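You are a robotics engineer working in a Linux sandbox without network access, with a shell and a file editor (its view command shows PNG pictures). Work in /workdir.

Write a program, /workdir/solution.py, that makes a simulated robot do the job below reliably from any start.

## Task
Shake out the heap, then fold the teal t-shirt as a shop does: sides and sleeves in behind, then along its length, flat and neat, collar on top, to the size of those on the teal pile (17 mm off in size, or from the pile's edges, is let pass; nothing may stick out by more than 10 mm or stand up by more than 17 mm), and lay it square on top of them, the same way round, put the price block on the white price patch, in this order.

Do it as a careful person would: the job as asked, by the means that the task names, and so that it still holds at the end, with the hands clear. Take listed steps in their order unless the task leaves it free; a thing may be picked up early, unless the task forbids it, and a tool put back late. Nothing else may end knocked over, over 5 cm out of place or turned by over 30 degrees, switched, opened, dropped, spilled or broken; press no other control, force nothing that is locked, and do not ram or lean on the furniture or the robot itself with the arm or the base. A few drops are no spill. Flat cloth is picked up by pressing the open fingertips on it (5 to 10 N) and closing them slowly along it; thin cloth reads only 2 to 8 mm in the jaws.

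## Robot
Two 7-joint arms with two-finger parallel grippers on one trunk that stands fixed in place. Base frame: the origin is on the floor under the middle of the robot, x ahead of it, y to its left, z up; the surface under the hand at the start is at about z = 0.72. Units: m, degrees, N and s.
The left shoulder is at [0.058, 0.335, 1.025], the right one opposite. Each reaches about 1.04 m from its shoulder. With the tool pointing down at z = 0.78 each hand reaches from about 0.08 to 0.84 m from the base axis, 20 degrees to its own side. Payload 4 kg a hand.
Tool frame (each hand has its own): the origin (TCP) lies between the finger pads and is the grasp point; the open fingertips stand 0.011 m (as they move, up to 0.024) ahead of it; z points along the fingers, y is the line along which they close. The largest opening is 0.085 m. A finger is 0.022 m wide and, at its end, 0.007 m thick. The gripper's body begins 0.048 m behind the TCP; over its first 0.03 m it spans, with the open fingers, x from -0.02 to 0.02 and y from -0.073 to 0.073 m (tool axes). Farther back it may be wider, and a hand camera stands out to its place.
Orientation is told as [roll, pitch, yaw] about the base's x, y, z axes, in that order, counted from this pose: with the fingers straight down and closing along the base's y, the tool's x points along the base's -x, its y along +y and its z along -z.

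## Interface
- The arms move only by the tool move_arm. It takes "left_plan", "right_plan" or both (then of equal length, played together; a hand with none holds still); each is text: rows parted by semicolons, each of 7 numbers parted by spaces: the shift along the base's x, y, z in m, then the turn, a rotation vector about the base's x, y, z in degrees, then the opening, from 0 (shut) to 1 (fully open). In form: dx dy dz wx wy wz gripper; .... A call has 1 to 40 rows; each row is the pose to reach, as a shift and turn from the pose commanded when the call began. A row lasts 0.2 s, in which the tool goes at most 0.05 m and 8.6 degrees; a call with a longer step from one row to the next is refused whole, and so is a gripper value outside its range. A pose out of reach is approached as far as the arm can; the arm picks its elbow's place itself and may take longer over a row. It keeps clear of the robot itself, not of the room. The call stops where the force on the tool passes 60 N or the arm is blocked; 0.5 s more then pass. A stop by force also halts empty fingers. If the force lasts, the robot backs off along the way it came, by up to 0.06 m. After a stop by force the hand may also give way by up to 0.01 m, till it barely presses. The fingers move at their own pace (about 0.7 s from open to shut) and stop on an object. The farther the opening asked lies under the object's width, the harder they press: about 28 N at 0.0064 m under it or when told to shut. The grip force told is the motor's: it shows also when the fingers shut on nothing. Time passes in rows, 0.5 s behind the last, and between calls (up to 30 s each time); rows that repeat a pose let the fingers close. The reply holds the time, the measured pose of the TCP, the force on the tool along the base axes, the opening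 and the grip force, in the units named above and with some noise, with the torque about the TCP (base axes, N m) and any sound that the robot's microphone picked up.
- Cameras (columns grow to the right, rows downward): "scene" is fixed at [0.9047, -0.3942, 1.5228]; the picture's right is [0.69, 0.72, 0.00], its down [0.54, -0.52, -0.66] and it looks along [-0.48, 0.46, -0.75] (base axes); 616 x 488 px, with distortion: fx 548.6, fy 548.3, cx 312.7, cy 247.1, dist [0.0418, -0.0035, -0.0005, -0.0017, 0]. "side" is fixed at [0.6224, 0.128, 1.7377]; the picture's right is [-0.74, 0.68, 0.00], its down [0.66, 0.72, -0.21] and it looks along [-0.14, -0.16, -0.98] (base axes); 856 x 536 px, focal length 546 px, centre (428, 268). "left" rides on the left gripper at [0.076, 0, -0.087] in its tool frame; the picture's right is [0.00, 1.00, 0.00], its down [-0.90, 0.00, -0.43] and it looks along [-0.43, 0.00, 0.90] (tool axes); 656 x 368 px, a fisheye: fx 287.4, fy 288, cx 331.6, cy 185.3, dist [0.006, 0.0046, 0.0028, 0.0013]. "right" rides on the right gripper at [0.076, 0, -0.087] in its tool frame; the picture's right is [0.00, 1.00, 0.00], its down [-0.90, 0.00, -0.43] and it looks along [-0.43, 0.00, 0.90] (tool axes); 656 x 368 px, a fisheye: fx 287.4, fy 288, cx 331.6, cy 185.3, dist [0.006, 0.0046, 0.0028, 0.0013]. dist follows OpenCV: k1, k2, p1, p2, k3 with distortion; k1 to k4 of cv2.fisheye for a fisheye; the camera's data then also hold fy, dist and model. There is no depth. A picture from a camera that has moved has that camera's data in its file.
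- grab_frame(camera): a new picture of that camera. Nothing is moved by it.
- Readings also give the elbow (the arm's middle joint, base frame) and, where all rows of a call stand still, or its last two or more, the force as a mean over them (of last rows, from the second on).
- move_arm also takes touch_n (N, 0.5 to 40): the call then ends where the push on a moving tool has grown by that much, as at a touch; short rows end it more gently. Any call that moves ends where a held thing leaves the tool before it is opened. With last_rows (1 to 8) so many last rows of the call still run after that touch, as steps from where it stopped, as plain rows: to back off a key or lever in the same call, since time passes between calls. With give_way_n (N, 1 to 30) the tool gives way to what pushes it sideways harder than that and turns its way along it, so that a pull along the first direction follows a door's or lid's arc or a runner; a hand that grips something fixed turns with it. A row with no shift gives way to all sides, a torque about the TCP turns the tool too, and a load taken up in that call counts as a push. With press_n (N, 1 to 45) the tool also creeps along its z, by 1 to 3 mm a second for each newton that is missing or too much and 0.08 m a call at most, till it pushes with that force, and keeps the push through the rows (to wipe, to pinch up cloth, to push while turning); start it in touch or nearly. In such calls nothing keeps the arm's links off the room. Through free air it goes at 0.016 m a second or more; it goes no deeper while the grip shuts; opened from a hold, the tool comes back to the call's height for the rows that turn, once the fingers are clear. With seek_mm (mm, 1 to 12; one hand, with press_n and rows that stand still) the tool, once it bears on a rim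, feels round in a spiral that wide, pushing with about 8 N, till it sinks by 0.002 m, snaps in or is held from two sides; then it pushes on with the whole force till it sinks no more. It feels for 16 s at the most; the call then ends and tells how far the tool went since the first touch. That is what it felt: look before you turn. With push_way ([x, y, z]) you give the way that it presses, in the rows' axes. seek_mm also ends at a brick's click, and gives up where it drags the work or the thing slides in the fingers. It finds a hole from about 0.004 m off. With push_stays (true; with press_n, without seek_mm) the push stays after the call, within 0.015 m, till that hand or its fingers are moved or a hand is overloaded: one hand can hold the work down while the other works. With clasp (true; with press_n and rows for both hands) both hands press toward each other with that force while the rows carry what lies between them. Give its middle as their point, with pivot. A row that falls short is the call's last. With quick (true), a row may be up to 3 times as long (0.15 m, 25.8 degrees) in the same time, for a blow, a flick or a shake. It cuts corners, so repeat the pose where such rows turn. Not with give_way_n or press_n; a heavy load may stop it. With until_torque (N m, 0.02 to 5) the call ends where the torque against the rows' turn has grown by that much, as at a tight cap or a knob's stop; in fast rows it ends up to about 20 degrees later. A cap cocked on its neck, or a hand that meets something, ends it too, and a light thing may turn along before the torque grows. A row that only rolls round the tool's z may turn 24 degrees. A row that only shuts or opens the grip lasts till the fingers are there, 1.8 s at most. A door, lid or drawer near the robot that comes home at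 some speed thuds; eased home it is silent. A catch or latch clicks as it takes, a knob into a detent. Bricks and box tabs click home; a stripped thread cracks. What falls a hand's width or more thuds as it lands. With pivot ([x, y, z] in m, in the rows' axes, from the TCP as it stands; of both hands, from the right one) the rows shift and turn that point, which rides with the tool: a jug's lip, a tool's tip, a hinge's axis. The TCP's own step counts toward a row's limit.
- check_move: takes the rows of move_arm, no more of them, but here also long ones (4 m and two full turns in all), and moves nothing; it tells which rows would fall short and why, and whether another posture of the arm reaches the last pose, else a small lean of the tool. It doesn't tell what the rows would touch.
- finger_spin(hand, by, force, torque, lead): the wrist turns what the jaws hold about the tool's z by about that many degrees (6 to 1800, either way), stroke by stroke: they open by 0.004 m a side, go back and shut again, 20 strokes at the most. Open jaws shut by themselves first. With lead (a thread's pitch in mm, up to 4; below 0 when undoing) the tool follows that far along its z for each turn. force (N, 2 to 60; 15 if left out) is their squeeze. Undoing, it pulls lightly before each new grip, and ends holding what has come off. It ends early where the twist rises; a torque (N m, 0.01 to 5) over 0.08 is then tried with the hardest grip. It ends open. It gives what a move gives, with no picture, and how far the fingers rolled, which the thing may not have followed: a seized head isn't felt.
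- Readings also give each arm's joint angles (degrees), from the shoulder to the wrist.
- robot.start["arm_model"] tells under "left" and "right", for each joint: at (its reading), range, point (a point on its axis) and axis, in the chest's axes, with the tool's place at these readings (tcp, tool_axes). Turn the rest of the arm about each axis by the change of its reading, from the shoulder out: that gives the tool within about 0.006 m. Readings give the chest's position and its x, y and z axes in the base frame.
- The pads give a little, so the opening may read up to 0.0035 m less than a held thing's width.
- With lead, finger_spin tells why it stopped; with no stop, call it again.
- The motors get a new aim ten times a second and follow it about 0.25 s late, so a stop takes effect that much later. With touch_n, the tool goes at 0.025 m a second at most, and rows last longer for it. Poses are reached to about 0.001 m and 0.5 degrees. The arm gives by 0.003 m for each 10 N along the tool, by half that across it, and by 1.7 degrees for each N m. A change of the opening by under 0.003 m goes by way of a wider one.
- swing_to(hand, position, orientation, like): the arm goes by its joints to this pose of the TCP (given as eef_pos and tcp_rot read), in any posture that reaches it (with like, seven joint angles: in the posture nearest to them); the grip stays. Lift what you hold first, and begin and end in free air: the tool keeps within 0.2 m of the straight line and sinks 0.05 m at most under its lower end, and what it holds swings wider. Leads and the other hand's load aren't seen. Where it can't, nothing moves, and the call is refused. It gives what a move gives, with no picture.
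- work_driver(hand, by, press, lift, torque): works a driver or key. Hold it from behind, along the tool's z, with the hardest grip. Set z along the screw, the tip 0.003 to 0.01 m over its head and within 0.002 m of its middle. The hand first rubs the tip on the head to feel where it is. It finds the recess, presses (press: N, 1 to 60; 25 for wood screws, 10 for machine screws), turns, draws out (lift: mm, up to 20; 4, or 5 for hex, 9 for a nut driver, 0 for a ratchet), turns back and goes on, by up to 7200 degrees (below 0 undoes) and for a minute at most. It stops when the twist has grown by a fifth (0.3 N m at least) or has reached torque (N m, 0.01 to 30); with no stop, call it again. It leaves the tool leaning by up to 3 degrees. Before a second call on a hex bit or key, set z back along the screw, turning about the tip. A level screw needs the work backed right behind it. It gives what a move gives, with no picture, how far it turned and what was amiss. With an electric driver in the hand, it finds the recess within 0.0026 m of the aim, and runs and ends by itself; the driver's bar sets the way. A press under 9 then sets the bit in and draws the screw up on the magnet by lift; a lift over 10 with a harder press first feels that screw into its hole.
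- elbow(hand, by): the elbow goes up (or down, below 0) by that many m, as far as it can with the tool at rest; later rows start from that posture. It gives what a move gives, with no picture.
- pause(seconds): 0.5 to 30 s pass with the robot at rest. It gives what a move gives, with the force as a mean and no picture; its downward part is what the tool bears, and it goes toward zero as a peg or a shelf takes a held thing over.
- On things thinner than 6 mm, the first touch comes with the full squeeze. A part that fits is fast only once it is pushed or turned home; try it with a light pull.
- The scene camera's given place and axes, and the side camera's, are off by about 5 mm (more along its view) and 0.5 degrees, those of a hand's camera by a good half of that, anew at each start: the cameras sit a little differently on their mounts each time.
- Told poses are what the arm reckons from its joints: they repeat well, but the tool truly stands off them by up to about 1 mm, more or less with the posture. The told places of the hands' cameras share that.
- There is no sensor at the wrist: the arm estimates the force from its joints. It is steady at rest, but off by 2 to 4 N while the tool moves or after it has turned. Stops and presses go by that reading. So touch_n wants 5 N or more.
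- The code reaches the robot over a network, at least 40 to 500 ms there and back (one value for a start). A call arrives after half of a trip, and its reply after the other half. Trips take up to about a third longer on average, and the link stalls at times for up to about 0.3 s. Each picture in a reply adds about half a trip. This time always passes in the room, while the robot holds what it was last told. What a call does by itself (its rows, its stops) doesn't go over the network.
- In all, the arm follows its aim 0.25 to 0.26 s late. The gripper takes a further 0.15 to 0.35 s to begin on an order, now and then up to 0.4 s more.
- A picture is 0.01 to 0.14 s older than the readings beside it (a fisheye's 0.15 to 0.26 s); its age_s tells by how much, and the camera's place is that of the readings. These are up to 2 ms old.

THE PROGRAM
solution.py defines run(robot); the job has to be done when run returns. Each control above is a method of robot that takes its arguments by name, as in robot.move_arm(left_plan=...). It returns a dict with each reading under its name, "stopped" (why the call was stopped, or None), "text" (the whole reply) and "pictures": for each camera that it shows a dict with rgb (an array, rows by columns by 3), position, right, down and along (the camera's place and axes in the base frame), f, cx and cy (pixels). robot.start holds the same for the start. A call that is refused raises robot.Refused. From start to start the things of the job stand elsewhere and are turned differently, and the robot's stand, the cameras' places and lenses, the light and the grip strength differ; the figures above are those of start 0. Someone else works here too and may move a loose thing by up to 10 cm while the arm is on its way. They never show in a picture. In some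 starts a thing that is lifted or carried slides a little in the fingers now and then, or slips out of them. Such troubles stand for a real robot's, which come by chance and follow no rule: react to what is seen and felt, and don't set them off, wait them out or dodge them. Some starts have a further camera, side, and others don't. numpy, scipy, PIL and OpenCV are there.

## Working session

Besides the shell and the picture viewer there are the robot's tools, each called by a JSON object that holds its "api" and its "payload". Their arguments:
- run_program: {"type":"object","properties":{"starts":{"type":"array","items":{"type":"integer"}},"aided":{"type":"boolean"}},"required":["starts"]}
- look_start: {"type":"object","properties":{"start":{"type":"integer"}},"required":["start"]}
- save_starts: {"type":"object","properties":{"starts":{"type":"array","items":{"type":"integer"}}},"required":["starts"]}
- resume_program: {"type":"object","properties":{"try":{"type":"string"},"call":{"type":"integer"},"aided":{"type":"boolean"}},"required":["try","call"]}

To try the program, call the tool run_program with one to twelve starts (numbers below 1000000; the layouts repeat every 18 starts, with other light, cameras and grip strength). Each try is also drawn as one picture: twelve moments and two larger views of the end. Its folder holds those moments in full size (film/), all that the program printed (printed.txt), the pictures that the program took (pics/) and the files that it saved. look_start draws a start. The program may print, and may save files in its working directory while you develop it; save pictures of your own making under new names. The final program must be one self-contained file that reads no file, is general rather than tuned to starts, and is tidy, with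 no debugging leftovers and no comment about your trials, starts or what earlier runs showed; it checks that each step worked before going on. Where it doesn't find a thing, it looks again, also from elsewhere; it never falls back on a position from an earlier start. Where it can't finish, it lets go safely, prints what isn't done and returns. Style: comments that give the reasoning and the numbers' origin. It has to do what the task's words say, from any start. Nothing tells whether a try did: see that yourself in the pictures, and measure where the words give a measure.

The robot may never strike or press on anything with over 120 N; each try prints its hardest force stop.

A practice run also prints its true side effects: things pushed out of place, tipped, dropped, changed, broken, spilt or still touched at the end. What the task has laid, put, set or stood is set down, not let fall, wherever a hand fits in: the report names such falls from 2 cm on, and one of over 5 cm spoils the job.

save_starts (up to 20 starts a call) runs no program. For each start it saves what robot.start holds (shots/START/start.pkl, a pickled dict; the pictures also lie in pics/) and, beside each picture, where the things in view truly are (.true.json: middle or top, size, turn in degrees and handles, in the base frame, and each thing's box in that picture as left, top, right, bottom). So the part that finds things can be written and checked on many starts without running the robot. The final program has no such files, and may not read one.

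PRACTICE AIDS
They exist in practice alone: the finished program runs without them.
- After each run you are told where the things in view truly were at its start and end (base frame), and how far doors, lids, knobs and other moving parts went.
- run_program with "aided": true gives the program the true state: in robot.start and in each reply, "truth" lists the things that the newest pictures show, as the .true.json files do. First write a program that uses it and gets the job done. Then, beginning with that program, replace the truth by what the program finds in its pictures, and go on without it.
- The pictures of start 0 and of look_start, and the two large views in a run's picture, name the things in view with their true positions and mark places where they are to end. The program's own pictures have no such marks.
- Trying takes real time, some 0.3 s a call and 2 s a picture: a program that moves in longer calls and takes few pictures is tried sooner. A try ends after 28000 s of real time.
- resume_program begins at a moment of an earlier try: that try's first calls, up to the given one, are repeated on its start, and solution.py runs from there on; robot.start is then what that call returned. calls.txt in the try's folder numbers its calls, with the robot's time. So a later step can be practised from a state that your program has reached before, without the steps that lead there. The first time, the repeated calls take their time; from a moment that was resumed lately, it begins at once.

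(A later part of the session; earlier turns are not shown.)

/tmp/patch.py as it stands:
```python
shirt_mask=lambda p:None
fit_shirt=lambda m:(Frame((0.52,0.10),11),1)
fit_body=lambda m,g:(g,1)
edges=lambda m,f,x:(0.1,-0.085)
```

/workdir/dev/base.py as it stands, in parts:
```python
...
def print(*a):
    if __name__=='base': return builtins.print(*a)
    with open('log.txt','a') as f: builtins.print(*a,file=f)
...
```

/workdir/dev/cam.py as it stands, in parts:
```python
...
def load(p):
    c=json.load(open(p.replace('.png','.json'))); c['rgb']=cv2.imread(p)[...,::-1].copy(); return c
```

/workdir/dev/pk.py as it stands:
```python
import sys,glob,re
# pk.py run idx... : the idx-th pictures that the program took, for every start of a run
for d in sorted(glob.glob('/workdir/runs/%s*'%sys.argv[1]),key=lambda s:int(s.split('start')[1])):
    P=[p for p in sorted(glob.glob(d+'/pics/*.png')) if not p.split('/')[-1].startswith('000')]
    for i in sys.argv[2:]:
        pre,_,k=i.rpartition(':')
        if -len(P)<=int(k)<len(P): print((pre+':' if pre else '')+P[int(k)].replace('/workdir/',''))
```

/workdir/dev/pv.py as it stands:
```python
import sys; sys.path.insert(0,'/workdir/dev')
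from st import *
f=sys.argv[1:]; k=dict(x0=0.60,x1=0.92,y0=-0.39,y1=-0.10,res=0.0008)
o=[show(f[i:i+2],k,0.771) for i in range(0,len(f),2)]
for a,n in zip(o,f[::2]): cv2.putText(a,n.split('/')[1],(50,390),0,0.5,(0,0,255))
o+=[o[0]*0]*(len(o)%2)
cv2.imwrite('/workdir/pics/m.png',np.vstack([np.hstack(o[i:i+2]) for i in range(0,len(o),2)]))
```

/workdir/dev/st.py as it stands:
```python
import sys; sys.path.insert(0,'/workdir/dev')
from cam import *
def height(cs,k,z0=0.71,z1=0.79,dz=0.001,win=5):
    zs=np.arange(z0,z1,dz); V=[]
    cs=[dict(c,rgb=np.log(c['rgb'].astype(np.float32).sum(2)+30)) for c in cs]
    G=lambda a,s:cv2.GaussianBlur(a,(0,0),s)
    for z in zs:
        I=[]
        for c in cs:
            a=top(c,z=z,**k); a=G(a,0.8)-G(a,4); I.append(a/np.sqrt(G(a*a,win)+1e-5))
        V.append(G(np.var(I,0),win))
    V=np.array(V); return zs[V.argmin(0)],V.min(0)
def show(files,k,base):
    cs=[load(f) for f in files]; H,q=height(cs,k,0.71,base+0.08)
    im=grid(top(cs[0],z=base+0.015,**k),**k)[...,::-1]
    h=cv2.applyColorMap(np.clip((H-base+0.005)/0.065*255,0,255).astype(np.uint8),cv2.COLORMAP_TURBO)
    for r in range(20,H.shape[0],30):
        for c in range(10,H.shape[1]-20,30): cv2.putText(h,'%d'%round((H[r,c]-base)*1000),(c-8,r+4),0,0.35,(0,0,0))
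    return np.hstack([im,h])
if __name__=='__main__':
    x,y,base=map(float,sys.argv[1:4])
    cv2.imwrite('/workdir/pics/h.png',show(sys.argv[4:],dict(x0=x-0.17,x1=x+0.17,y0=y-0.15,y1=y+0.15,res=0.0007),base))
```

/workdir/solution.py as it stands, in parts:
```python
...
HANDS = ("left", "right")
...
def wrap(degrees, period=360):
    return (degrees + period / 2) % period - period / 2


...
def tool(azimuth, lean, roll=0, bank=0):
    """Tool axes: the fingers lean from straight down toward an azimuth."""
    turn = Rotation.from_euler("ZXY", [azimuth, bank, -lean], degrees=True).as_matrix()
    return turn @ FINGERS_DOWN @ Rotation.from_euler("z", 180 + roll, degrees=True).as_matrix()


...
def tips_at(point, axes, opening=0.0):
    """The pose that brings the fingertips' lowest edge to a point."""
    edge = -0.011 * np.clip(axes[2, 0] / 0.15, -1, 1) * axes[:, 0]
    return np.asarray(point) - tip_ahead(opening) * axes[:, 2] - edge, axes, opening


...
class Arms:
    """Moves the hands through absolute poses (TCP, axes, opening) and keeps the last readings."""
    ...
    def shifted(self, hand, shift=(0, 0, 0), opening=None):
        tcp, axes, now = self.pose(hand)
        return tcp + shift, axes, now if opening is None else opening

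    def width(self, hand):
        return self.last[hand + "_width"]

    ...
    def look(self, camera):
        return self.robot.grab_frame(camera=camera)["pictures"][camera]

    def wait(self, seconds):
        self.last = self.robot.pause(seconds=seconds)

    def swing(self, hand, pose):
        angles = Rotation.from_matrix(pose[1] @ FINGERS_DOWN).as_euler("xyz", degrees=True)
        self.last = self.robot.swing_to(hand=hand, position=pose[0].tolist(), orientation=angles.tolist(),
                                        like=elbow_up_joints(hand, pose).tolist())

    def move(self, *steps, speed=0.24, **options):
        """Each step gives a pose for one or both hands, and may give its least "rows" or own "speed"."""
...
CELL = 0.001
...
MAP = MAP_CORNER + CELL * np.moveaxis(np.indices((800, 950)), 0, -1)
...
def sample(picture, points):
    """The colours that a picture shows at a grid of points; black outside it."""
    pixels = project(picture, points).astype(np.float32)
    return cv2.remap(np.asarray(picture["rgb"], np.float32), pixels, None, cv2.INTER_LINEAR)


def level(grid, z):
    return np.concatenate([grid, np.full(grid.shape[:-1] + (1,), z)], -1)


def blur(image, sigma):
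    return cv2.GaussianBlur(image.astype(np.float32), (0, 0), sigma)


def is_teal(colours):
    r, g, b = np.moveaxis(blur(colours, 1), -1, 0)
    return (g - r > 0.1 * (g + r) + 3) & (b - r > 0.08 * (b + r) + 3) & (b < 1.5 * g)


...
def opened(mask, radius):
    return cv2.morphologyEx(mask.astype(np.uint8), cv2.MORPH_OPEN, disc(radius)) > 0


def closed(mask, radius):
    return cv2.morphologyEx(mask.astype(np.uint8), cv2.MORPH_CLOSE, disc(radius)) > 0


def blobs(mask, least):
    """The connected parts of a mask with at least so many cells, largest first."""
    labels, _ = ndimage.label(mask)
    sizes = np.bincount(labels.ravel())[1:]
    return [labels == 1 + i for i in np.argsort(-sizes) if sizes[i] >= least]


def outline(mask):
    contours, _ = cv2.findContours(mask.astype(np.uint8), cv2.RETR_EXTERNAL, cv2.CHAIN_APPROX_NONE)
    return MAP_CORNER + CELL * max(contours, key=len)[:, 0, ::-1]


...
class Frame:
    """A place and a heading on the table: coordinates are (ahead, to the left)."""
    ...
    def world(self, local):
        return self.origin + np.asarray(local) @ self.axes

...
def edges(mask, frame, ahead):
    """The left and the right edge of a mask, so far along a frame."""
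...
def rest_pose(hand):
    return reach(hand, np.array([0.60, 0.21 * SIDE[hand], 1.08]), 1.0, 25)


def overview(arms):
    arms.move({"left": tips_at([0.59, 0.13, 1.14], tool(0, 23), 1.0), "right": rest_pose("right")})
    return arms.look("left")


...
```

{"api": "resume_program", "payload": {"try": "runs/023_start0", "call": 61, "aided": true}}

```text
start 0: the program ran to its end; ended at 196 s after 20 calls; force stops 0; side effects: none; picture: runs/027_start0/film.png
truly, at the start (base frame, m): teal t-shirt middle [0.745, 0.146, 0.752], its own corners (two of the hem, then the upper outer ends) [[0.666, 0.141, 0.721], [0.738, 0.151, 0.721], [0.794, 0.048, 0.721], [0.69, 0.223, 0.721]], the middle of its top edge [0.829, 0.124, 0.725], 20% lying open; price block middle [0.563, 0.337, 0.735], turned -105.0 degrees; white price patch top [0.568, -0.25, 0.729], turned -90.0 degrees; market board middle [0.703, -0.251, 0.724], turned -90.0 degrees; folded teal t-shirt middle [0.751, -0.254, 0.76], turned -89.0 degrees; folded teal t-shirt middle [0.749, -0.251, 0.739], turned -92.0 degrees
truly, at the end (base frame, m): teal t-shirt middle [0.754, -0.263, 0.781], its own corners (two of the hem, then the upper outer ends) [[0.816, -0.202, 0.78], [0.824, -0.311, 0.779], [0.824, -0.233, 0.782], [0.813, -0.259, 0.775]], the middle of its top edge [0.87, -0.28, 0.766], 31% lying open; price block middle [0.563, 0.337, 0.735], turned -105.0 degrees; white price patch top [0.568, -0.25, 0.729], turned -90.0 degrees; folded teal t-shirt middle [0.751, -0.254, 0.76], turned -89.0 degrees; folded teal t-shirt middle [0.749, -0.251, 0.739], turned -92.0 degrees; market board middle [0.703, -0.251, 0.724], turned -90.0 degrees
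```

```bash
cd /workdir; grep '^#' runs/027_start0/log.txt | cut -d@ -f1 | sed 's/| l [^|]*//; s/(\[\[.*\]\], .neck/neck/' | cut -c1-170; python3 dev/pv.py $(python3 dev/pk.py 027 -4 -3 -2 -1)
```

```text
#1 move_  real 294 t 176.1  | r [0.754, -0.198, 0.806] w20.8 g0 F[-3, 0, 8] 
#2 move_  real 311 t 177.1  | r [0.751, -0.201, 0.851] w20.8 g0 F[-2, 1, -1] 
#3 look right  neck', [0.868, -0.284, 0.767], 'top', 0.803, 'open', 0.31)
#4 move_  real 322 t 178.8  | r [0.778, -0.201, 0.805] w20.8 g0 F[-3, -1, 4] 
#5 move_  real 332 t 179.9  | r [0.776, -0.2, 0.853] w20.8 g0 F[-1, -1, 0] 
#6 look right  neck', [0.868, -0.284, 0.767], 'top', 0.805, 'open', 0.31)
#7 move_  real 346 t 181.6  | r [0.804, -0.2, 0.804] w20.8 g0 F[-3, 0, 6] 
#8 move_  real 362 t 183.4  | r [0.802, -0.199, 0.853] w20.8 g0 F[-2, -2, 1] 
#9 look right  neck', [0.868, -0.284, 0.767], 'top', 0.805, 'open', 0.32)
#10 move_ st real 367 t 185.4  | r [0.664, -0.2, 1.014] w85.3 g0 F[-2, -1, -1] 
#11 look right st neck', [0.868, -0.284, 0.767], 'top', 0.805, 'open', 0.32)
#12 move_ st real 370 t 186.9  | r [0.665, -0.3, 1.014] w85.3 g0 F[-1, 0, -1] 
#13 look right st neck', [0.868, -0.284, 0.767], 'top', 0.805, 'open', 0.32)
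#14 move_  real 379 t 189.2  | r [0.814, -0.27, 0.8] w60.5 g1 F[-2, -2, 4] 
#15 move_  real 400 t 190.9  | r [0.815, -0.257, 0.798] w60.9 g1 F[-2, -3, 6] 
#16 move_  real 413 t 192.5  | r [0.812, -0.251, 0.847] w59.2 g0 F[-2, 0, 0] 
#17 move_ st real 417 t 194.3  | r [0.665, -0.2, 1.014] w85.3 g0 F[-1, 0, 0] 
#18 look right st neck', [0.87, -0.28, 0.766], 'top', 0.804, 'open', 0.31)
#19 move_ st real 421 t 196.0  | r [0.665, -0.301, 1.014] w85.3 g0 F[-2, -1, 0] 
#20 look right st neck', [0.87, -0.28, 0.766], 'top', 0.804, 'open', 0.31)
```

View /workdir/pics/m.png

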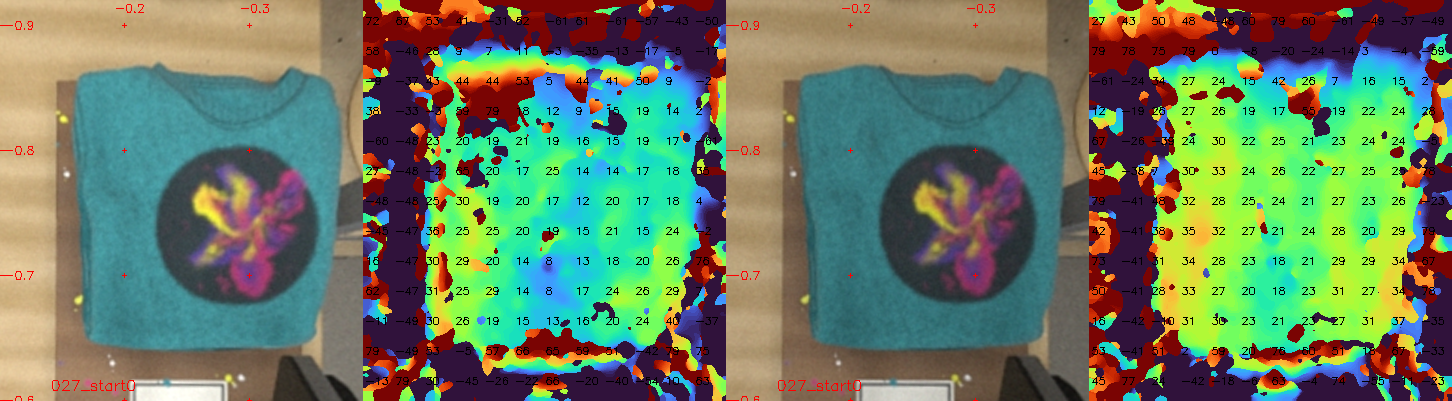

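```bash
cd /workdir; cat > /tmp/v.py <<'E'
import sys,pickle; sys.path.insert(0,'/workdir')
from solution import *
import json,glob
o=[];p=[]
for n in [0,1,2,3,5,6,8,11,13,17,20,23,101,1000,77777,999999]:
    s=pickle.load(open(f'shots/{n}/start.pkl','rb'))
    T={}
    for f in glob.glob(f'shots/{n}/pics/*.true.json'):
        for t in json.load(open(f))['things']: T.setdefault(t['name'],t)
    c=np.array(T['price block']['centre'][:2])
    g=c+0.0005*(np.moveaxis(np.indices((200,200)),0,-1)-100)
    o.append(sample(s['pictures']['left'],level(g,0.75))[::-1,::-1,::-1])
    c=np.array(T['market board']['centre'][:2])
    g=c+0.0015*(np.moveaxis(np.indices((280,200)),0,-1)-[140,100])
    p.append(sample(s['pictures']['right'],level(g,0.75))[::-1,::-1,::-1])
cv2.imwrite('pics/m.png',np.vstack([np.hstack(o[:8]),np.hstack(p[:8]),np.hstack(o[8:]),np.hstack(p[8:])]))
E
python3 /tmp/v.py
```

```text
Traceback (most recent call last):
  File "/tmp/v.py", line 13, in <module>
    c=np.array(T['market board']['centre'][:2])
               ~^^^^^^^^^^^^^^^^
KeyError: 'market board'
```

View /workdir/pics/m.png

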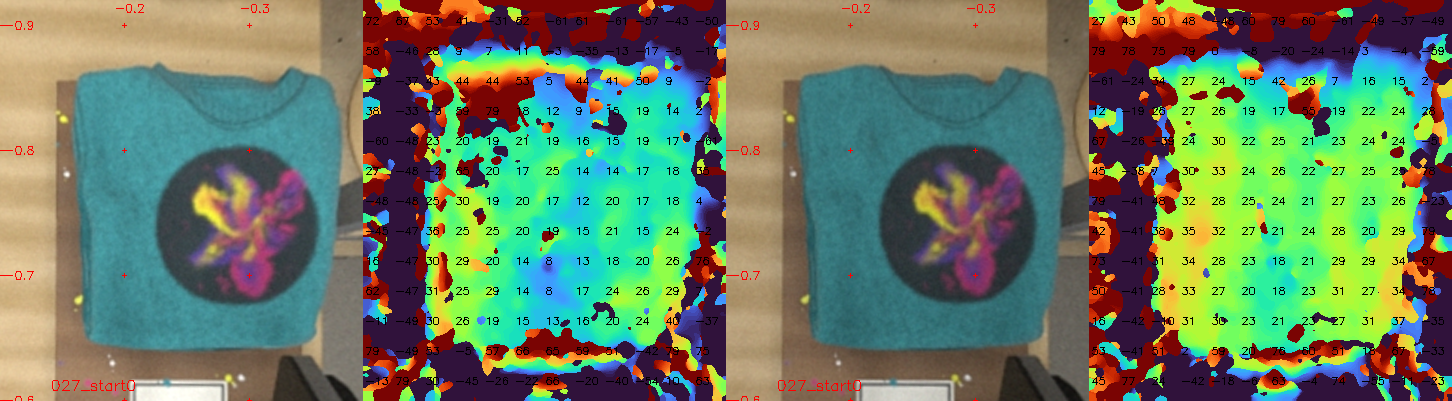

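```bash
cd /workdir; cat > src/y_main.py <<'E'
def main(robot):
    arms = Arms(robot)
    for hand in HANDS:
        arms.swing(hand, rest_pose(hand))
    overview(arms); arms.look("right")
    arms.move({"right": tips_at([0.66, -0.19, 1.03], tool(0, 22), 1.0), "left": tips_at([0.52, 0.33, 0.90], tool(0, 15), 1.0)})
    arms.look("right"); arms.look("left")
    arms.move({"right": arms.shifted("right", (0, -0.1, 0))})
    arms.look("right"); arms.wait(0.5); arms.look("right")
E
cat src/[a-z]_*.py > solution.py; python3 dev/mock.py 3 /tmp/patch.py
```

```text
mock ok, t 14.6 calls 12 3:1.0/1.0
```

{"api": "run_program", "payload": {"starts": [1,2,5,7,10,12,14,17], "aided": true}}

```text
start 1: the program ran to its end; ended at 24 s after 12 calls; force stops 0; side effects: none; picture: runs/028_start1/film.png
truly, at the start (base frame, m): teal t-shirt middle [0.742, 0.123, 0.755], its own corners (two of the hem, then the upper outer ends) [[0.735, 0.08, 0.721], [0.715, 0.13, 0.722], [0.733, 0.239, 0.721], [0.8, 0.084, 0.721]], the middle of its top edge [0.743, 0.153, 0.777], 18% lying open; price block middle [0.568, 0.35, 0.735], turned -78.0 degrees; white price patch top [0.571, -0.207, 0.729], turned -96.0 degrees; market board middle [0.706, -0.221, 0.724], turned -96.0 degrees; folded teal t-shirt middle [0.753, -0.229, 0.76], turned -95.0 degrees; folded teal t-shirt middle [0.751, -0.231, 0.739], turned -98.0 degrees
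truly, at the end (base frame, m): teal t-shirt middle [0.742, 0.123, 0.755], its own corners (two of the hem, then the upper outer ends) [[0.735, 0.08, 0.721], [0.715, 0.13, 0.722], [0.733, 0.239, 0.721], [0.8, 0.084, 0.721]], the middle of its top edge [0.743, 0.153, 0.777], 18% lying open; price block middle [0.568, 0.35, 0.735], turned -78.0 degrees; white price patch top [0.571, -0.207, 0.729], turned -96.0 degrees; folded teal t-shirt middle [0.753, -0.229, 0.76], turned -95.0 degrees; folded teal t-shirt middle [0.751, -0.231, 0.739], turned -98.0 degrees; market board middle [0.706, -0.221, 0.724], turned -96.0 degrees

start 2: the program ran to its end; ended at 28 s after 12 calls; force stops 0; side effects: none; picture: runs/028_start2/film.png
truly, at the start (base frame, m): teal t-shirt middle [0.742, 0.123, 0.755], its own corners (two of the hem, then the upper outer ends) [[0.735, 0.08, 0.721], [0.715, 0.13, 0.722], [0.733, 0.239, 0.721], [0.8, 0.084, 0.721]], the middle of its top edge [0.743, 0.153, 0.777], 18% lying open; price block middle [0.573, 0.375, 0.735], turned -108.0 degrees; white price patch top [0.582, -0.236, 0.729], turned -85.0 degrees
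truly, at the end (base frame, m): teal t-shirt middle [0.742, 0.123, 0.755], its own corners (two of the hem, then the upper outer ends) [[0.735, 0.08, 0.721], [0.715, 0.13, 0.722], [0.733, 0.239, 0.721], [0.8, 0.084, 0.721]], the middle of its top edge [0.743, 0.153, 0.777], 18% lying open; price block middle [0.573, 0.375, 0.735], turned -108.0 degrees; white price patch top [0.582, -0.236, 0.729], turned -85.0 degrees; folded teal t-shirt middle [0.765, -0.224, 0.76], turned -84.0 degrees; folded teal t-shirt middle [0.765, -0.218, 0.739], turned -87.0 degrees; market board middle [0.717, -0.225, 0.724], turned -85.0 degrees

start 5: the program ran to its end; ended at 23 s after 12 calls; force stops 0; side effects: none; picture: runs/028_start5/film.png
truly, at the start (base frame, m): teal t-shirt middle [0.742, 0.124, 0.755], its own corners (two of the hem, then the upper outer ends) [[0.735, 0.08, 0.721], [0.715, 0.13, 0.722], [0.732, 0.24, 0.721], [0.8, 0.084, 0.721]], the middle of its top edge [0.743, 0.153, 0.777], 18% lying open; price block middle [0.545, 0.363, 0.735], turned -73.0 degrees; white price patch top [0.568, -0.249, 0.729], turned -89.0 degrees; market board middle [0.703, -0.247, 0.724], turned -89.0 degrees; folded teal t-shirt middle [0.751, -0.249, 0.76], turned -88.0 degrees; folded teal t-shirt middle [0.75, -0.245, 0.739], turned -90.0 degrees
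truly, at the end (base frame, m): teal t-shirt middle [0.742, 0.124, 0.755], its own corners (two of the hem, then the upper outer ends) [[0.735, 0.08, 0.721], [0.715, 0.13, 0.722], [0.732, 0.24, 0.721], [0.8, 0.084, 0.721]], the middle of its top edge [0.743, 0.153, 0.777], 18% lying open; price block middle [0.545, 0.363, 0.735], turned -73.0 degrees; white price patch top [0.568, -0.249, 0.729], turned -89.0 degrees; bottle of white paint middle [0.837, -0.48, 1.179], turned -99.0 degrees; folded teal t-shirt middle [0.751, -0.249, 0.76], turned -88.0 degrees; folded teal t-shirt middle [0.75, -0.245, 0.739], turned -90.0 degrees; market board middle [0.703, -0.247, 0.724], turned -89.0 degrees; bottle cap middle [0.837, -0.48, 1.256], turned -99.0 degrees; bottle of black paint middle [0.893, -0.558, 1.179], turned -101.0 degrees; bottle of orange paint middle [0.837, -0.636, 1.179], turned -91.0 degrees; bottle cap middle [0.893, -0.558, 1.256], turned -101.0 degrees; bottle cap middle [0.837, -0.636, 1.256], turned -91.0 degrees

start 7: the program ran to its end; ended at 23 s after 12 calls; force stops 0; side effects: none; picture: runs/028_start7/film.png
truly, at the start (base frame, m): teal t-shirt middle [0.742, 0.123, 0.755], its own corners (two of the hem, then the upper outer ends) [[0.735, 0.08, 0.721], [0.715, 0.13, 0.722], [0.733, 0.239, 0.721], [0.8, 0.084, 0.721]], the middle of its top edge [0.743, 0.153, 0.777], 18% lying open; price block middle [0.576, 0.358, 0.735], turned -62.0 degrees; white price patch top [0.571, -0.224, 0.729], turned -95.0 degrees; market board middle [0.705, -0.237, 0.724], turned -95.0 degrees; folded teal t-shirt middle [0.752, -0.244, 0.76], turned -94.0 degrees; folded teal t-shirt middle [0.751, -0.245, 0.739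], turned -97.0 degrees
truly, at the end (base frame, m): teal t-shirt middle [0.742, 0.123, 0.755], its own corners (two of the hem, then the upper outer ends) [[0.735, 0.08, 0.721], [0.715, 0.13, 0.722], [0.733, 0.239, 0.721], [0.8, 0.084, 0.721]], the middle of its top edge [0.743, 0.153, 0.777], 18% lying open; price block middle [0.576, 0.358, 0.735], turned -62.0 degrees; white price patch top [0.571, -0.224, 0.729], turned -95.0 degrees; folded teal t-shirt middle [0.752, -0.244, 0.76], turned -94.0 degrees; folded teal t-shirt middle [0.751, -0.245, 0.739], turned -97.0 degrees; market board middle [0.705, -0.237, 0.724], turned -95.0 degrees

start 10: the program ran to its end; ended at 23 s after 12 calls; force stops 0; side effects: none; picture: runs/028_start10/film.png
truly, at the start (base frame, m): teal t-shirt middle [0.742, 0.123, 0.755], its own corners (two of the hem, then the upper outer ends) [[0.735, 0.08, 0.721], [0.715, 0.13, 0.722], [0.733, 0.239, 0.721], [0.8, 0.084, 0.721]], the middle of its top edge [0.743, 0.153, 0.777], 18% lying open; price block middle [0.579, 0.379, 0.735], turned -62.0 degrees; white price patch top [0.598, -0.244, 0.729], turned -85.0 degrees; market board middle [0.732, -0.232, 0.724], turned -85.0 degrees; folded teal t-shirt middle [0.78, -0.231, 0.76], turned -84.0 degrees; folded teal t-shirt middle [0.78, -0.224, 0.739], turned -86.0 degrees
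truly, at the end (base frame, m): teal t-shirt middle [0.742, 0.123, 0.755], its own corners (two of the hem, then the upper outer ends) [[0.735, 0.08, 0.721], [0.715, 0.13, 0.722], [0.733, 0.239, 0.721], [0.8, 0.084, 0.721]], the middle of its top edge [0.743, 0.153, 0.777], 18% lying open; price block middle [0.579, 0.379, 0.735], turned -62.0 degrees; white price patch top [0.598, -0.244, 0.729], turned -85.0 degrees; bottle of white paint middle [0.837, -0.48, 1.179], turned -99.0 degrees; folded teal t-shirt middle [0.78, -0.231, 0.76], turned -84.0 degrees; folded teal t-shirt middle [0.78, -0.224, 0.739], turned -86.0 degrees; market board middle [0.732, -0.232, 0.724], turned -85.0 degrees

start 12: the program ran to its end; ended at 24 s after 12 calls; force stops 0; side effects: none; picture: runs/028_start12/film.png
truly, at the start (base frame, m): teal t-shirt middle [0.742, 0.123, 0.755], its own corners (two of the hem, then the upper outer ends) [[0.735, 0.08, 0.721], [0.715, 0.13, 0.722], [0.733, 0.239, 0.721], [0.8, 0.084, 0.721]], the middle of its top edge [0.743, 0.153, 0.777], 18% lying open; price block middle [0.568, 0.395, 0.735], turned -64.0 degrees; white price patch top [0.57, -0.237, 0.729], turned -90.0 degrees; market board middle [0.705, -0.235, 0.724], turned -90.0 degrees
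truly, at the end (base frame, m): teal t-shirt middle [0.742, 0.123, 0.755], its own corners (two of the hem, then the upper outer ends) [[0.735, 0.08, 0.721], [0.715, 0.13, 0.722], [0.733, 0.239, 0.721], [0.8, 0.084, 0.721]], the middle of its top edge [0.743, 0.153, 0.777], 18% lying open; price block middle [0.568, 0.395, 0.735], turned -64.0 degrees; white price patch top [0.57, -0.237, 0.729], turned -90.0 degrees; folded teal t-shirt middle [0.753, -0.238, 0.76], turned -88.0 degrees; folded teal t-shirt middle [0.752, -0.234, 0.739], turned -91.0 degrees; market board middle [0.705, -0.235, 0.724], turned -90.0 degrees

start 14: the program ran to its end; ended at 23 s after 12 calls; force stops 0; side effects: none; picture: runs/028_start14/film.png
truly, at the start (base frame, m): teal t-shirt middle [0.742, 0.123, 0.755], its own corners (two of the hem, then the upper outer ends) [[0.735, 0.08, 0.721], [0.715, 0.13, 0.722], [0.733, 0.239, 0.721], [0.8, 0.084, 0.721]], the middle of its top edge [0.743, 0.153, 0.777], 18% lying open; price block middle [0.532, 0.344, 0.735], turned -81.0 degrees; white price patch top [0.599, -0.257, 0.729], turned -89.0 degrees; market board middle [0.734, -0.256, 0.724], turned -89.0 degrees; folded teal t-shirt middle [0.781, -0.258, 0.76], turned -88.0 degrees; folded teal t-shirt middle [0.78, -0.254, 0.739], turned -91.0 degrees
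truly, at the end (base frame, m): teal t-shirt middle [0.742, 0.123, 0.755], its own corners (two of the hem, then the upper outer ends) [[0.735, 0.08, 0.721], [0.715, 0.13, 0.722], [0.733, 0.239, 0.721], [0.8, 0.084, 0.721]], the middle of its top edge [0.743, 0.153, 0.777], 18% lying open; price block middle [0.532, 0.344, 0.735], turned -81.0 degrees; white price patch top [0.599, -0.257, 0.729], turned -89.0 degrees; folded teal t-shirt middle [0.781, -0.258, 0.76], turned -88.0 degrees; folded teal t-shirt middle [0.78, -0.254, 0.739], turned -91.0 degrees; market board middle [0.734, -0.256, 0.724], turned -89.0 degrees

start 17: the program ran to its end; ended at 25 s after 12 calls; force stops 0; side effects: none; picture: runs/028_start17/film.png
truly, at the start (base frame, m): teal t-shirt middle [0.742, 0.15, 0.755], its own corners (two of the hem, then the upper outer ends) [[0.749, 0.193, 0.721], [0.769, 0.143, 0.722], [0.752, 0.034, 0.721], [0.684, 0.189, 0.721]], the middle of its top edge [0.741, 0.12, 0.777], 18% lying open; price block middle [0.561, 0.35, 0.735], turned -90.0 degrees; white price patch top [0.57, -0.239, 0.729], turned -91.0 degrees; market board middle [0.705, -0.241, 0.724], turned -91.0 degrees; folded teal t-shirt middle [0.753, -0.245, 0.76], turned -90.0 degrees; folded teal t-shirt middle [0.752, -0.242, 0.739], turned -92.0 degrees
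truly, at the end (base frame, m): teal t-shirt middle [0.742, 0.15, 0.755], its own corners (two of the hem, then the upper outer ends) [[0.749, 0.193, 0.721], [0.769, 0.143, 0.722], [0.752, 0.034, 0.721], [0.684, 0.189, 0.721]], the middle of its top edge [0.741, 0.12, 0.777], 18% lying open; price block middle [0.561, 0.35, 0.735], turned -90.0 degrees; white price patch top [0.57, -0.239, 0.729], turned -91.0 degrees; bottle of white paint middle [0.837, -0.48, 1.179], turned -99.0 degrees; folded teal t-shirt middle [0.753, -0.245, 0.76], turned -90.0 degrees; folded teal t-shirt middle [0.752, -0.242, 0.739], turned -92.0 degrees; market board middle [0.705, -0.241, 0.724], turned -91.0 degrees
```

```bash
cd /workdir; cat > dev/t28.py <<'E'
T={1:((0.568,0.35,-78),(0.571,-0.207,-96),(0.753,-0.229,-95)),2:((0.573,0.375,-108),(0.582,-0.236,-85),(0.765,-0.224,-84)),5:((0.545,0.363,-73),(0.568,-0.249,-89),(0.751,-0.249,-88)),7:((0.576,0.358,-62),(0.571,-0.224,-95),(0.752,-0.244,-94)),10:((0.579,0.379,-62),(0.598,-0.244,-85),(0.78,-0.231,-84)),12:((0.568,0.395,-64),(0.57,-0.237,-90),(0.753,-0.238,-88)),14:((0.532,0.344,-81),(0.599,-0.257,-89),(0.781,-0.258,-88)),17:((0.561,0.35,-90),(0.57,-0.239,-91),(0.753,-0.245,-90))}
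import sys,glob; sys.path.insert(0,'/workdir/dev'); sys.path.insert(0,'/workdir')
from cam import load
def pics(n): return [load(p) for p in sorted(glob.glob(f'/workdir/runs/028_start{n}/pics/*.png')) if '/000' not in p]
E
cat > /tmp/v.py <<'E'
import sys; sys.path.insert(0,'/workdir/dev')
from t28 import *
from solution import *
o=[];p=[];q=[]
for n,t in T.items():
    P=pics(n)
    g=np.array(t[0][:2])+0.0005*(np.moveaxis(np.indices((160,200)),0,-1)-[80,100])
    o.append(sample(P[0],level(g,0.75))[::-1,::-1,::-1]); q.append(sample(P[3],level(g,0.75))[::-1,::-1,::-1])
    F=Frame(t[2][:2],t[2][2]+90); g=F.world(0.0013*(np.moveaxis(np.indices((300,200)),0,-1)-[190,100]))
    a=[sample(P[i],level(g,0.763)) for i in (2,4)]
    for b in a: cv2.rectangle(b,(100-73,190-88),(173,278),(255,0,0))
    p.append(np.vstack([b[::-1,::-1,::-1] for b in a]))
cv2.imwrite('pics/m.png',np.vstack([np.hstack(o),np.hstack(q),np.hstack(p)]))
E
python3 /tmp/v.py
```

```text
[ WARN:0@0.835] global loadsave.cpp:1063 imwrite_ Unsupported depth image for selected encoder is fallbacked to CV_8U.
```

View /workdir/pics/m.png

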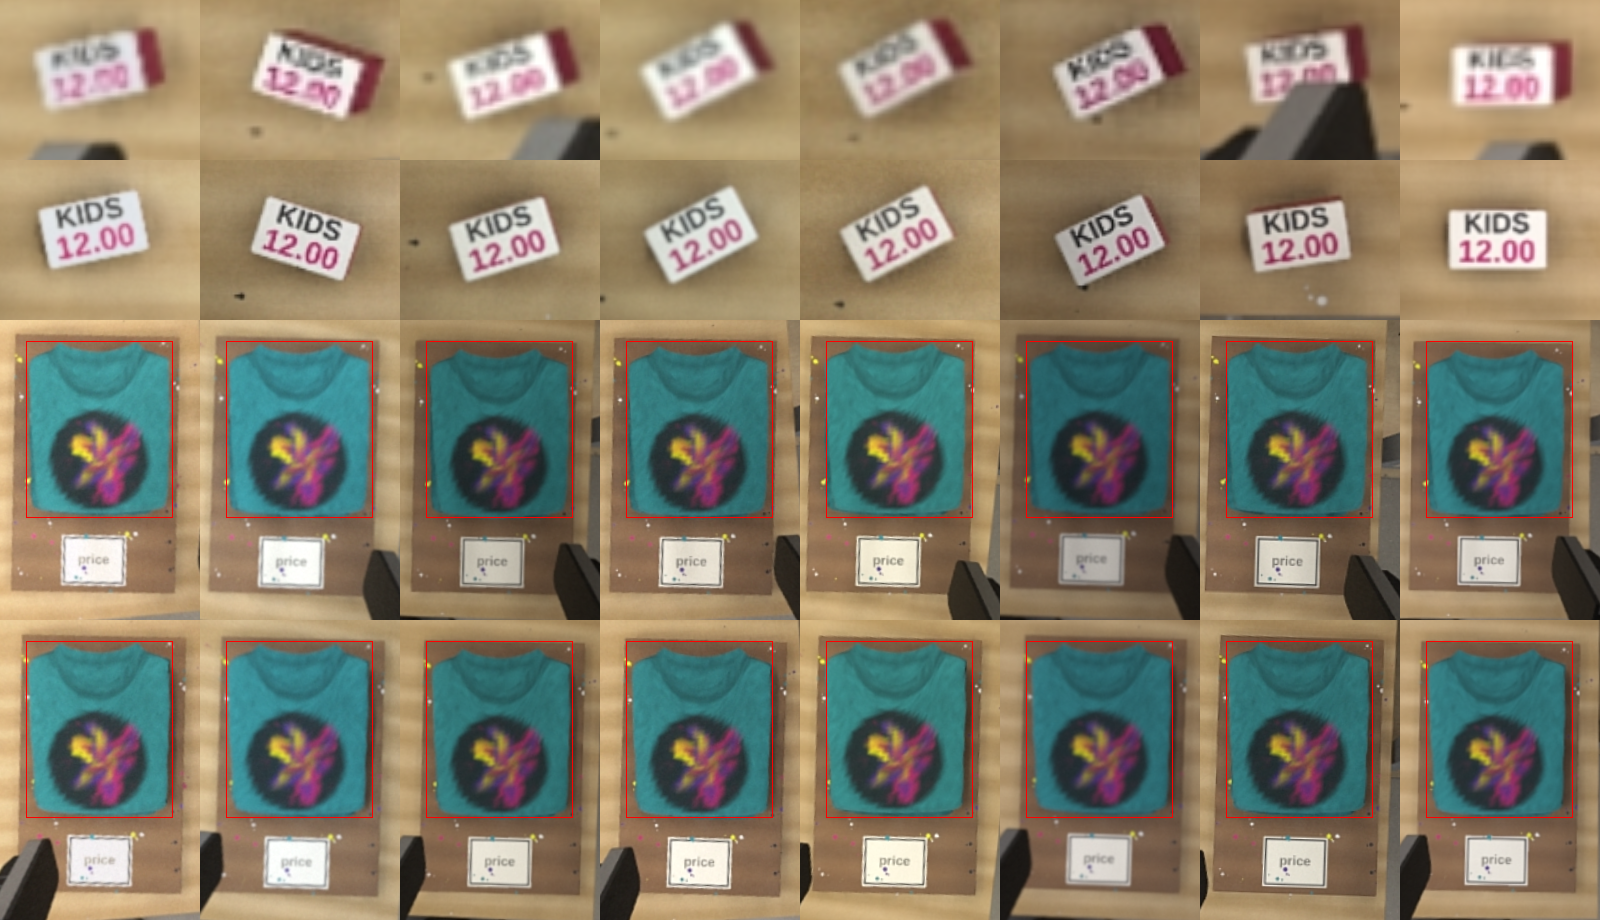

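```bash
cd /workdir; cat > /tmp/new.py <<'E'
def rectangle(mask):
    """The smallest rectangle round a mask: a frame along its long side, and its length and width."""
    centre, size, angle = cv2.minAreaRect(outline(mask).astype(np.float32))
    if size[0] < size[1]:
        size, angle = size[::-1], angle + 90
    return Frame(centre, wrap(angle, 180)), np.array(size)


def white_label(picture, z, size):
    """The frame of the white rectangle of about this size, at this height; None if there is none."""
    colours = blur(sample(picture, level(MAP, z)), 1)
    teal = is_teal(colours)
    wood = (colours[..., 0] > 1.2 * colours[..., 2] + 5) & ~teal
    if not wood.any():
        return None
    grey, blue = colours.min(-1), colours[..., 2] / (colours.sum(-1) + 1)
    neutral = (blue > np.median(blue[wood]) + 0.04) & ~teal
    for contrast in (1.3, 1.5, 1.15):
        mask = ndimage.binary_fill_holes(closed(neutral & (grey > contrast * np.median(grey[wood])), 7))
        for part in blobs(opened(mask & closed(neutral, 3), 6), 600):
            frame, seen = rectangle(part)
            if np.abs(seen - size).max() < 0.009 and part.sum() * CELL ** 2 > 0.8 * seen.prod():
                print('   ',contrast,seen.round(3),end='')
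                return frame
    return None
def teal_parts(picture, z):
    colours = sample(picture, level(MAP, z))
    return colours, blobs(ndimage.binary_fill_holes(opened(is_teal(colours), 3)), 8000)
E
cat > /tmp/v.py <<'E'
import sys; sys.path.insert(0,'/workdir/dev')
from t28 import *
from solution import *
exec(open('/tmp/new.py').read())
E=lambda f,t,a=0:'none' if f is None else '%5.1f %5.1f %5.1f|'%(*(1e3*(f.origin-t[:2])),wrap(f.angle-t[2]-a,180))
for n,t in T.items():
    P=pics(n)
    print(n,E(white_label(P[0],0.75,(0.05,0.03)),t[0]),E(white_label(P[3],0.75,(0.05,0.03)),t[0]),E(white_label(P[1],0.729,(0.09,0.07)),t[1]),E(white_label(P[2],0.729,(0.09,0.07)),t[1]))
for n,t in T.items():
    P=pics(n); s=''
    for i in (1,2,4,5):
        c,parts=teal_parts(P[i],0.761); m=min(parts,key=lambda m:MAP[m][:,1].mean()); f,sz=rectangle(m)
        X=np.linspace(-0.07,0.07,15); mid=[np.mean(edges(m,f,x)) for x in X]; a=np.degrees(np.polyfit(X,mid,1)[0])
        s+=E(f,t[2],90)+'%4.1f %s '%(wrap(f.angle+a-t[2][2]-90),(sz*1e3).round().astype(int))
    print(n,s)
E
python3 /tmp/v.py
```

```text
    1.3 [0.051 0.031]    1.3 [0.051 0.03 ]    1.3 [0.091 0.071]    1.3 [0.092 0.071]1   4.3   5.0  -0.2|   4.9   2.5   0.5|   2.6  -0.9  -0.0|   2.7  -0.9   0.1|
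    1.3 [0.05 0.03]    1.3 [0.049 0.029]    1.3 [0.091 0.071]    1.3 [0.092 0.071]2   1.5  -3.6   0.6|   0.5  -3.0   0.2|   0.4   1.5  -0.7|   0.2   1.1  -0.7|
    1.3 [0.052 0.031]    1.3 [0.05 0.03]    1.3 [0.091 0.071]    1.3 [0.09 0.07]5   1.2  -2.3   0.1|  -0.1  -2.7   0.9|  -0.6  -1.8   0.0|  -1.0  -1.0  -1.0|
    1.3 [0.052 0.032]    1.3 [0.051 0.031]    1.3 [0.091 0.071]    1.3 [0.091 0.071]7   3.4   0.6  -0.0|   2.5  -1.2  -0.0|  -2.0  -0.1  -0.4|  -1.3  -0.1   0.2|
    1.3 [0.051 0.032]    1.3 [0.05 0.03]    1.3 [0.092 0.072]    1.3 [0.091 0.072]10   4.7   2.2  -0.0|   3.1   1.3  -1.4|   0.5   6.6  -0.5|   1.4   5.6   0.0|
    1.3 [0.05 0.03]    1.3 [0.048 0.029]    1.3 [0.091 0.071]    1.3 [0.091 0.071]12   2.6  -4.5  -0.3|  -0.7  -5.6   0.6|   3.5   0.5   0.0|   3.5  -1.0   1.2|
    1.3 [0.05  0.031]    1.3 [0.049 0.03 ]    1.3 [0.092 0.071]    1.3 [0.091 0.071]14   5.3   0.6  -0.9|   1.2  -0.0  -0.6|   0.5   2.0  -1.0|   0.5   3.5  -1.0|
    1.3 [0.049 0.03 ]    1.3 [0.048 0.029]    1.3 [0.089 0.07 ]    1.3 [0.088 0.07 ]17   2.0  -1.5   0.0|  -0.5   1.0   0.0|  -0.6   3.7  -0.6|   1.0   4.0   1.0|
1  -2.1  -0.4   0.3| 0.0 [227 183]   0.3  -0.6   0.3| 0.1 [224 183]  -0.6   0.1   0.4| 0.9 [224 184]  -0.5   0.1   0.4| 0.9 [224 184] 
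2  -4.5   0.5  -0.6|-0.7 [228 183]  -2.2   0.2  -0.4|-0.6 [225 184]  -2.5   1.6  -0.1| 0.3 [225 185]  -2.4   1.4  -0.1| 0.4 [224 185] 
5  -7.1  -1.3   0.1| 0.0 [223 180]  -5.9  -0.2   0.0| 0.0 [219 180]  -5.7  -2.7   0.4| 0.7 [220 180]  -6.1  -2.0   1.0| 0.7 [220 180] 
7  -6.3   1.2   0.1|-0.2 [226 181]  -3.8   1.5   0.5|-0.1 [222 183]  -5.6  -2.4  -0.1| 0.3 [221 182]  -4.7   1.5   0.5| 0.8 [222 182] 
10  -4.5   5.6  -0.2|-0.4 [227 182]  -1.0   5.6  -0.5|-0.2 [224 182]  -1.2   4.7  -0.1| 0.5 [224 183]  -1.4   6.2  -0.1| 0.7 [224 183] 
12  -1.0   0.3  -0.5|-0.6 [226 182]  -0.1  -0.4  -0.3|-0.5 [222 182]  -0.3  -2.3  -0.2| 0.3 [222 182]  -0.5   0.4  -0.2| 0.3 [222 183] 
14  -3.9   2.1  -0.6|-0.7 [228 183]  -1.3   3.8  -0.7|-0.8 [225 183]  -0.8   1.0  -0.2| 0.0 [225 184]  -1.5   2.8  -0.2| 0.0 [224 184] 
17  -9.0   4.5   0.0| 0.0 [220 177]  -5.5   4.5   0.0|-0.0 [217 177]  -4.5   3.5   0.0| 0.8 [217 177]  -5.0   3.0   0.0| 0.8 [216 178] 
```

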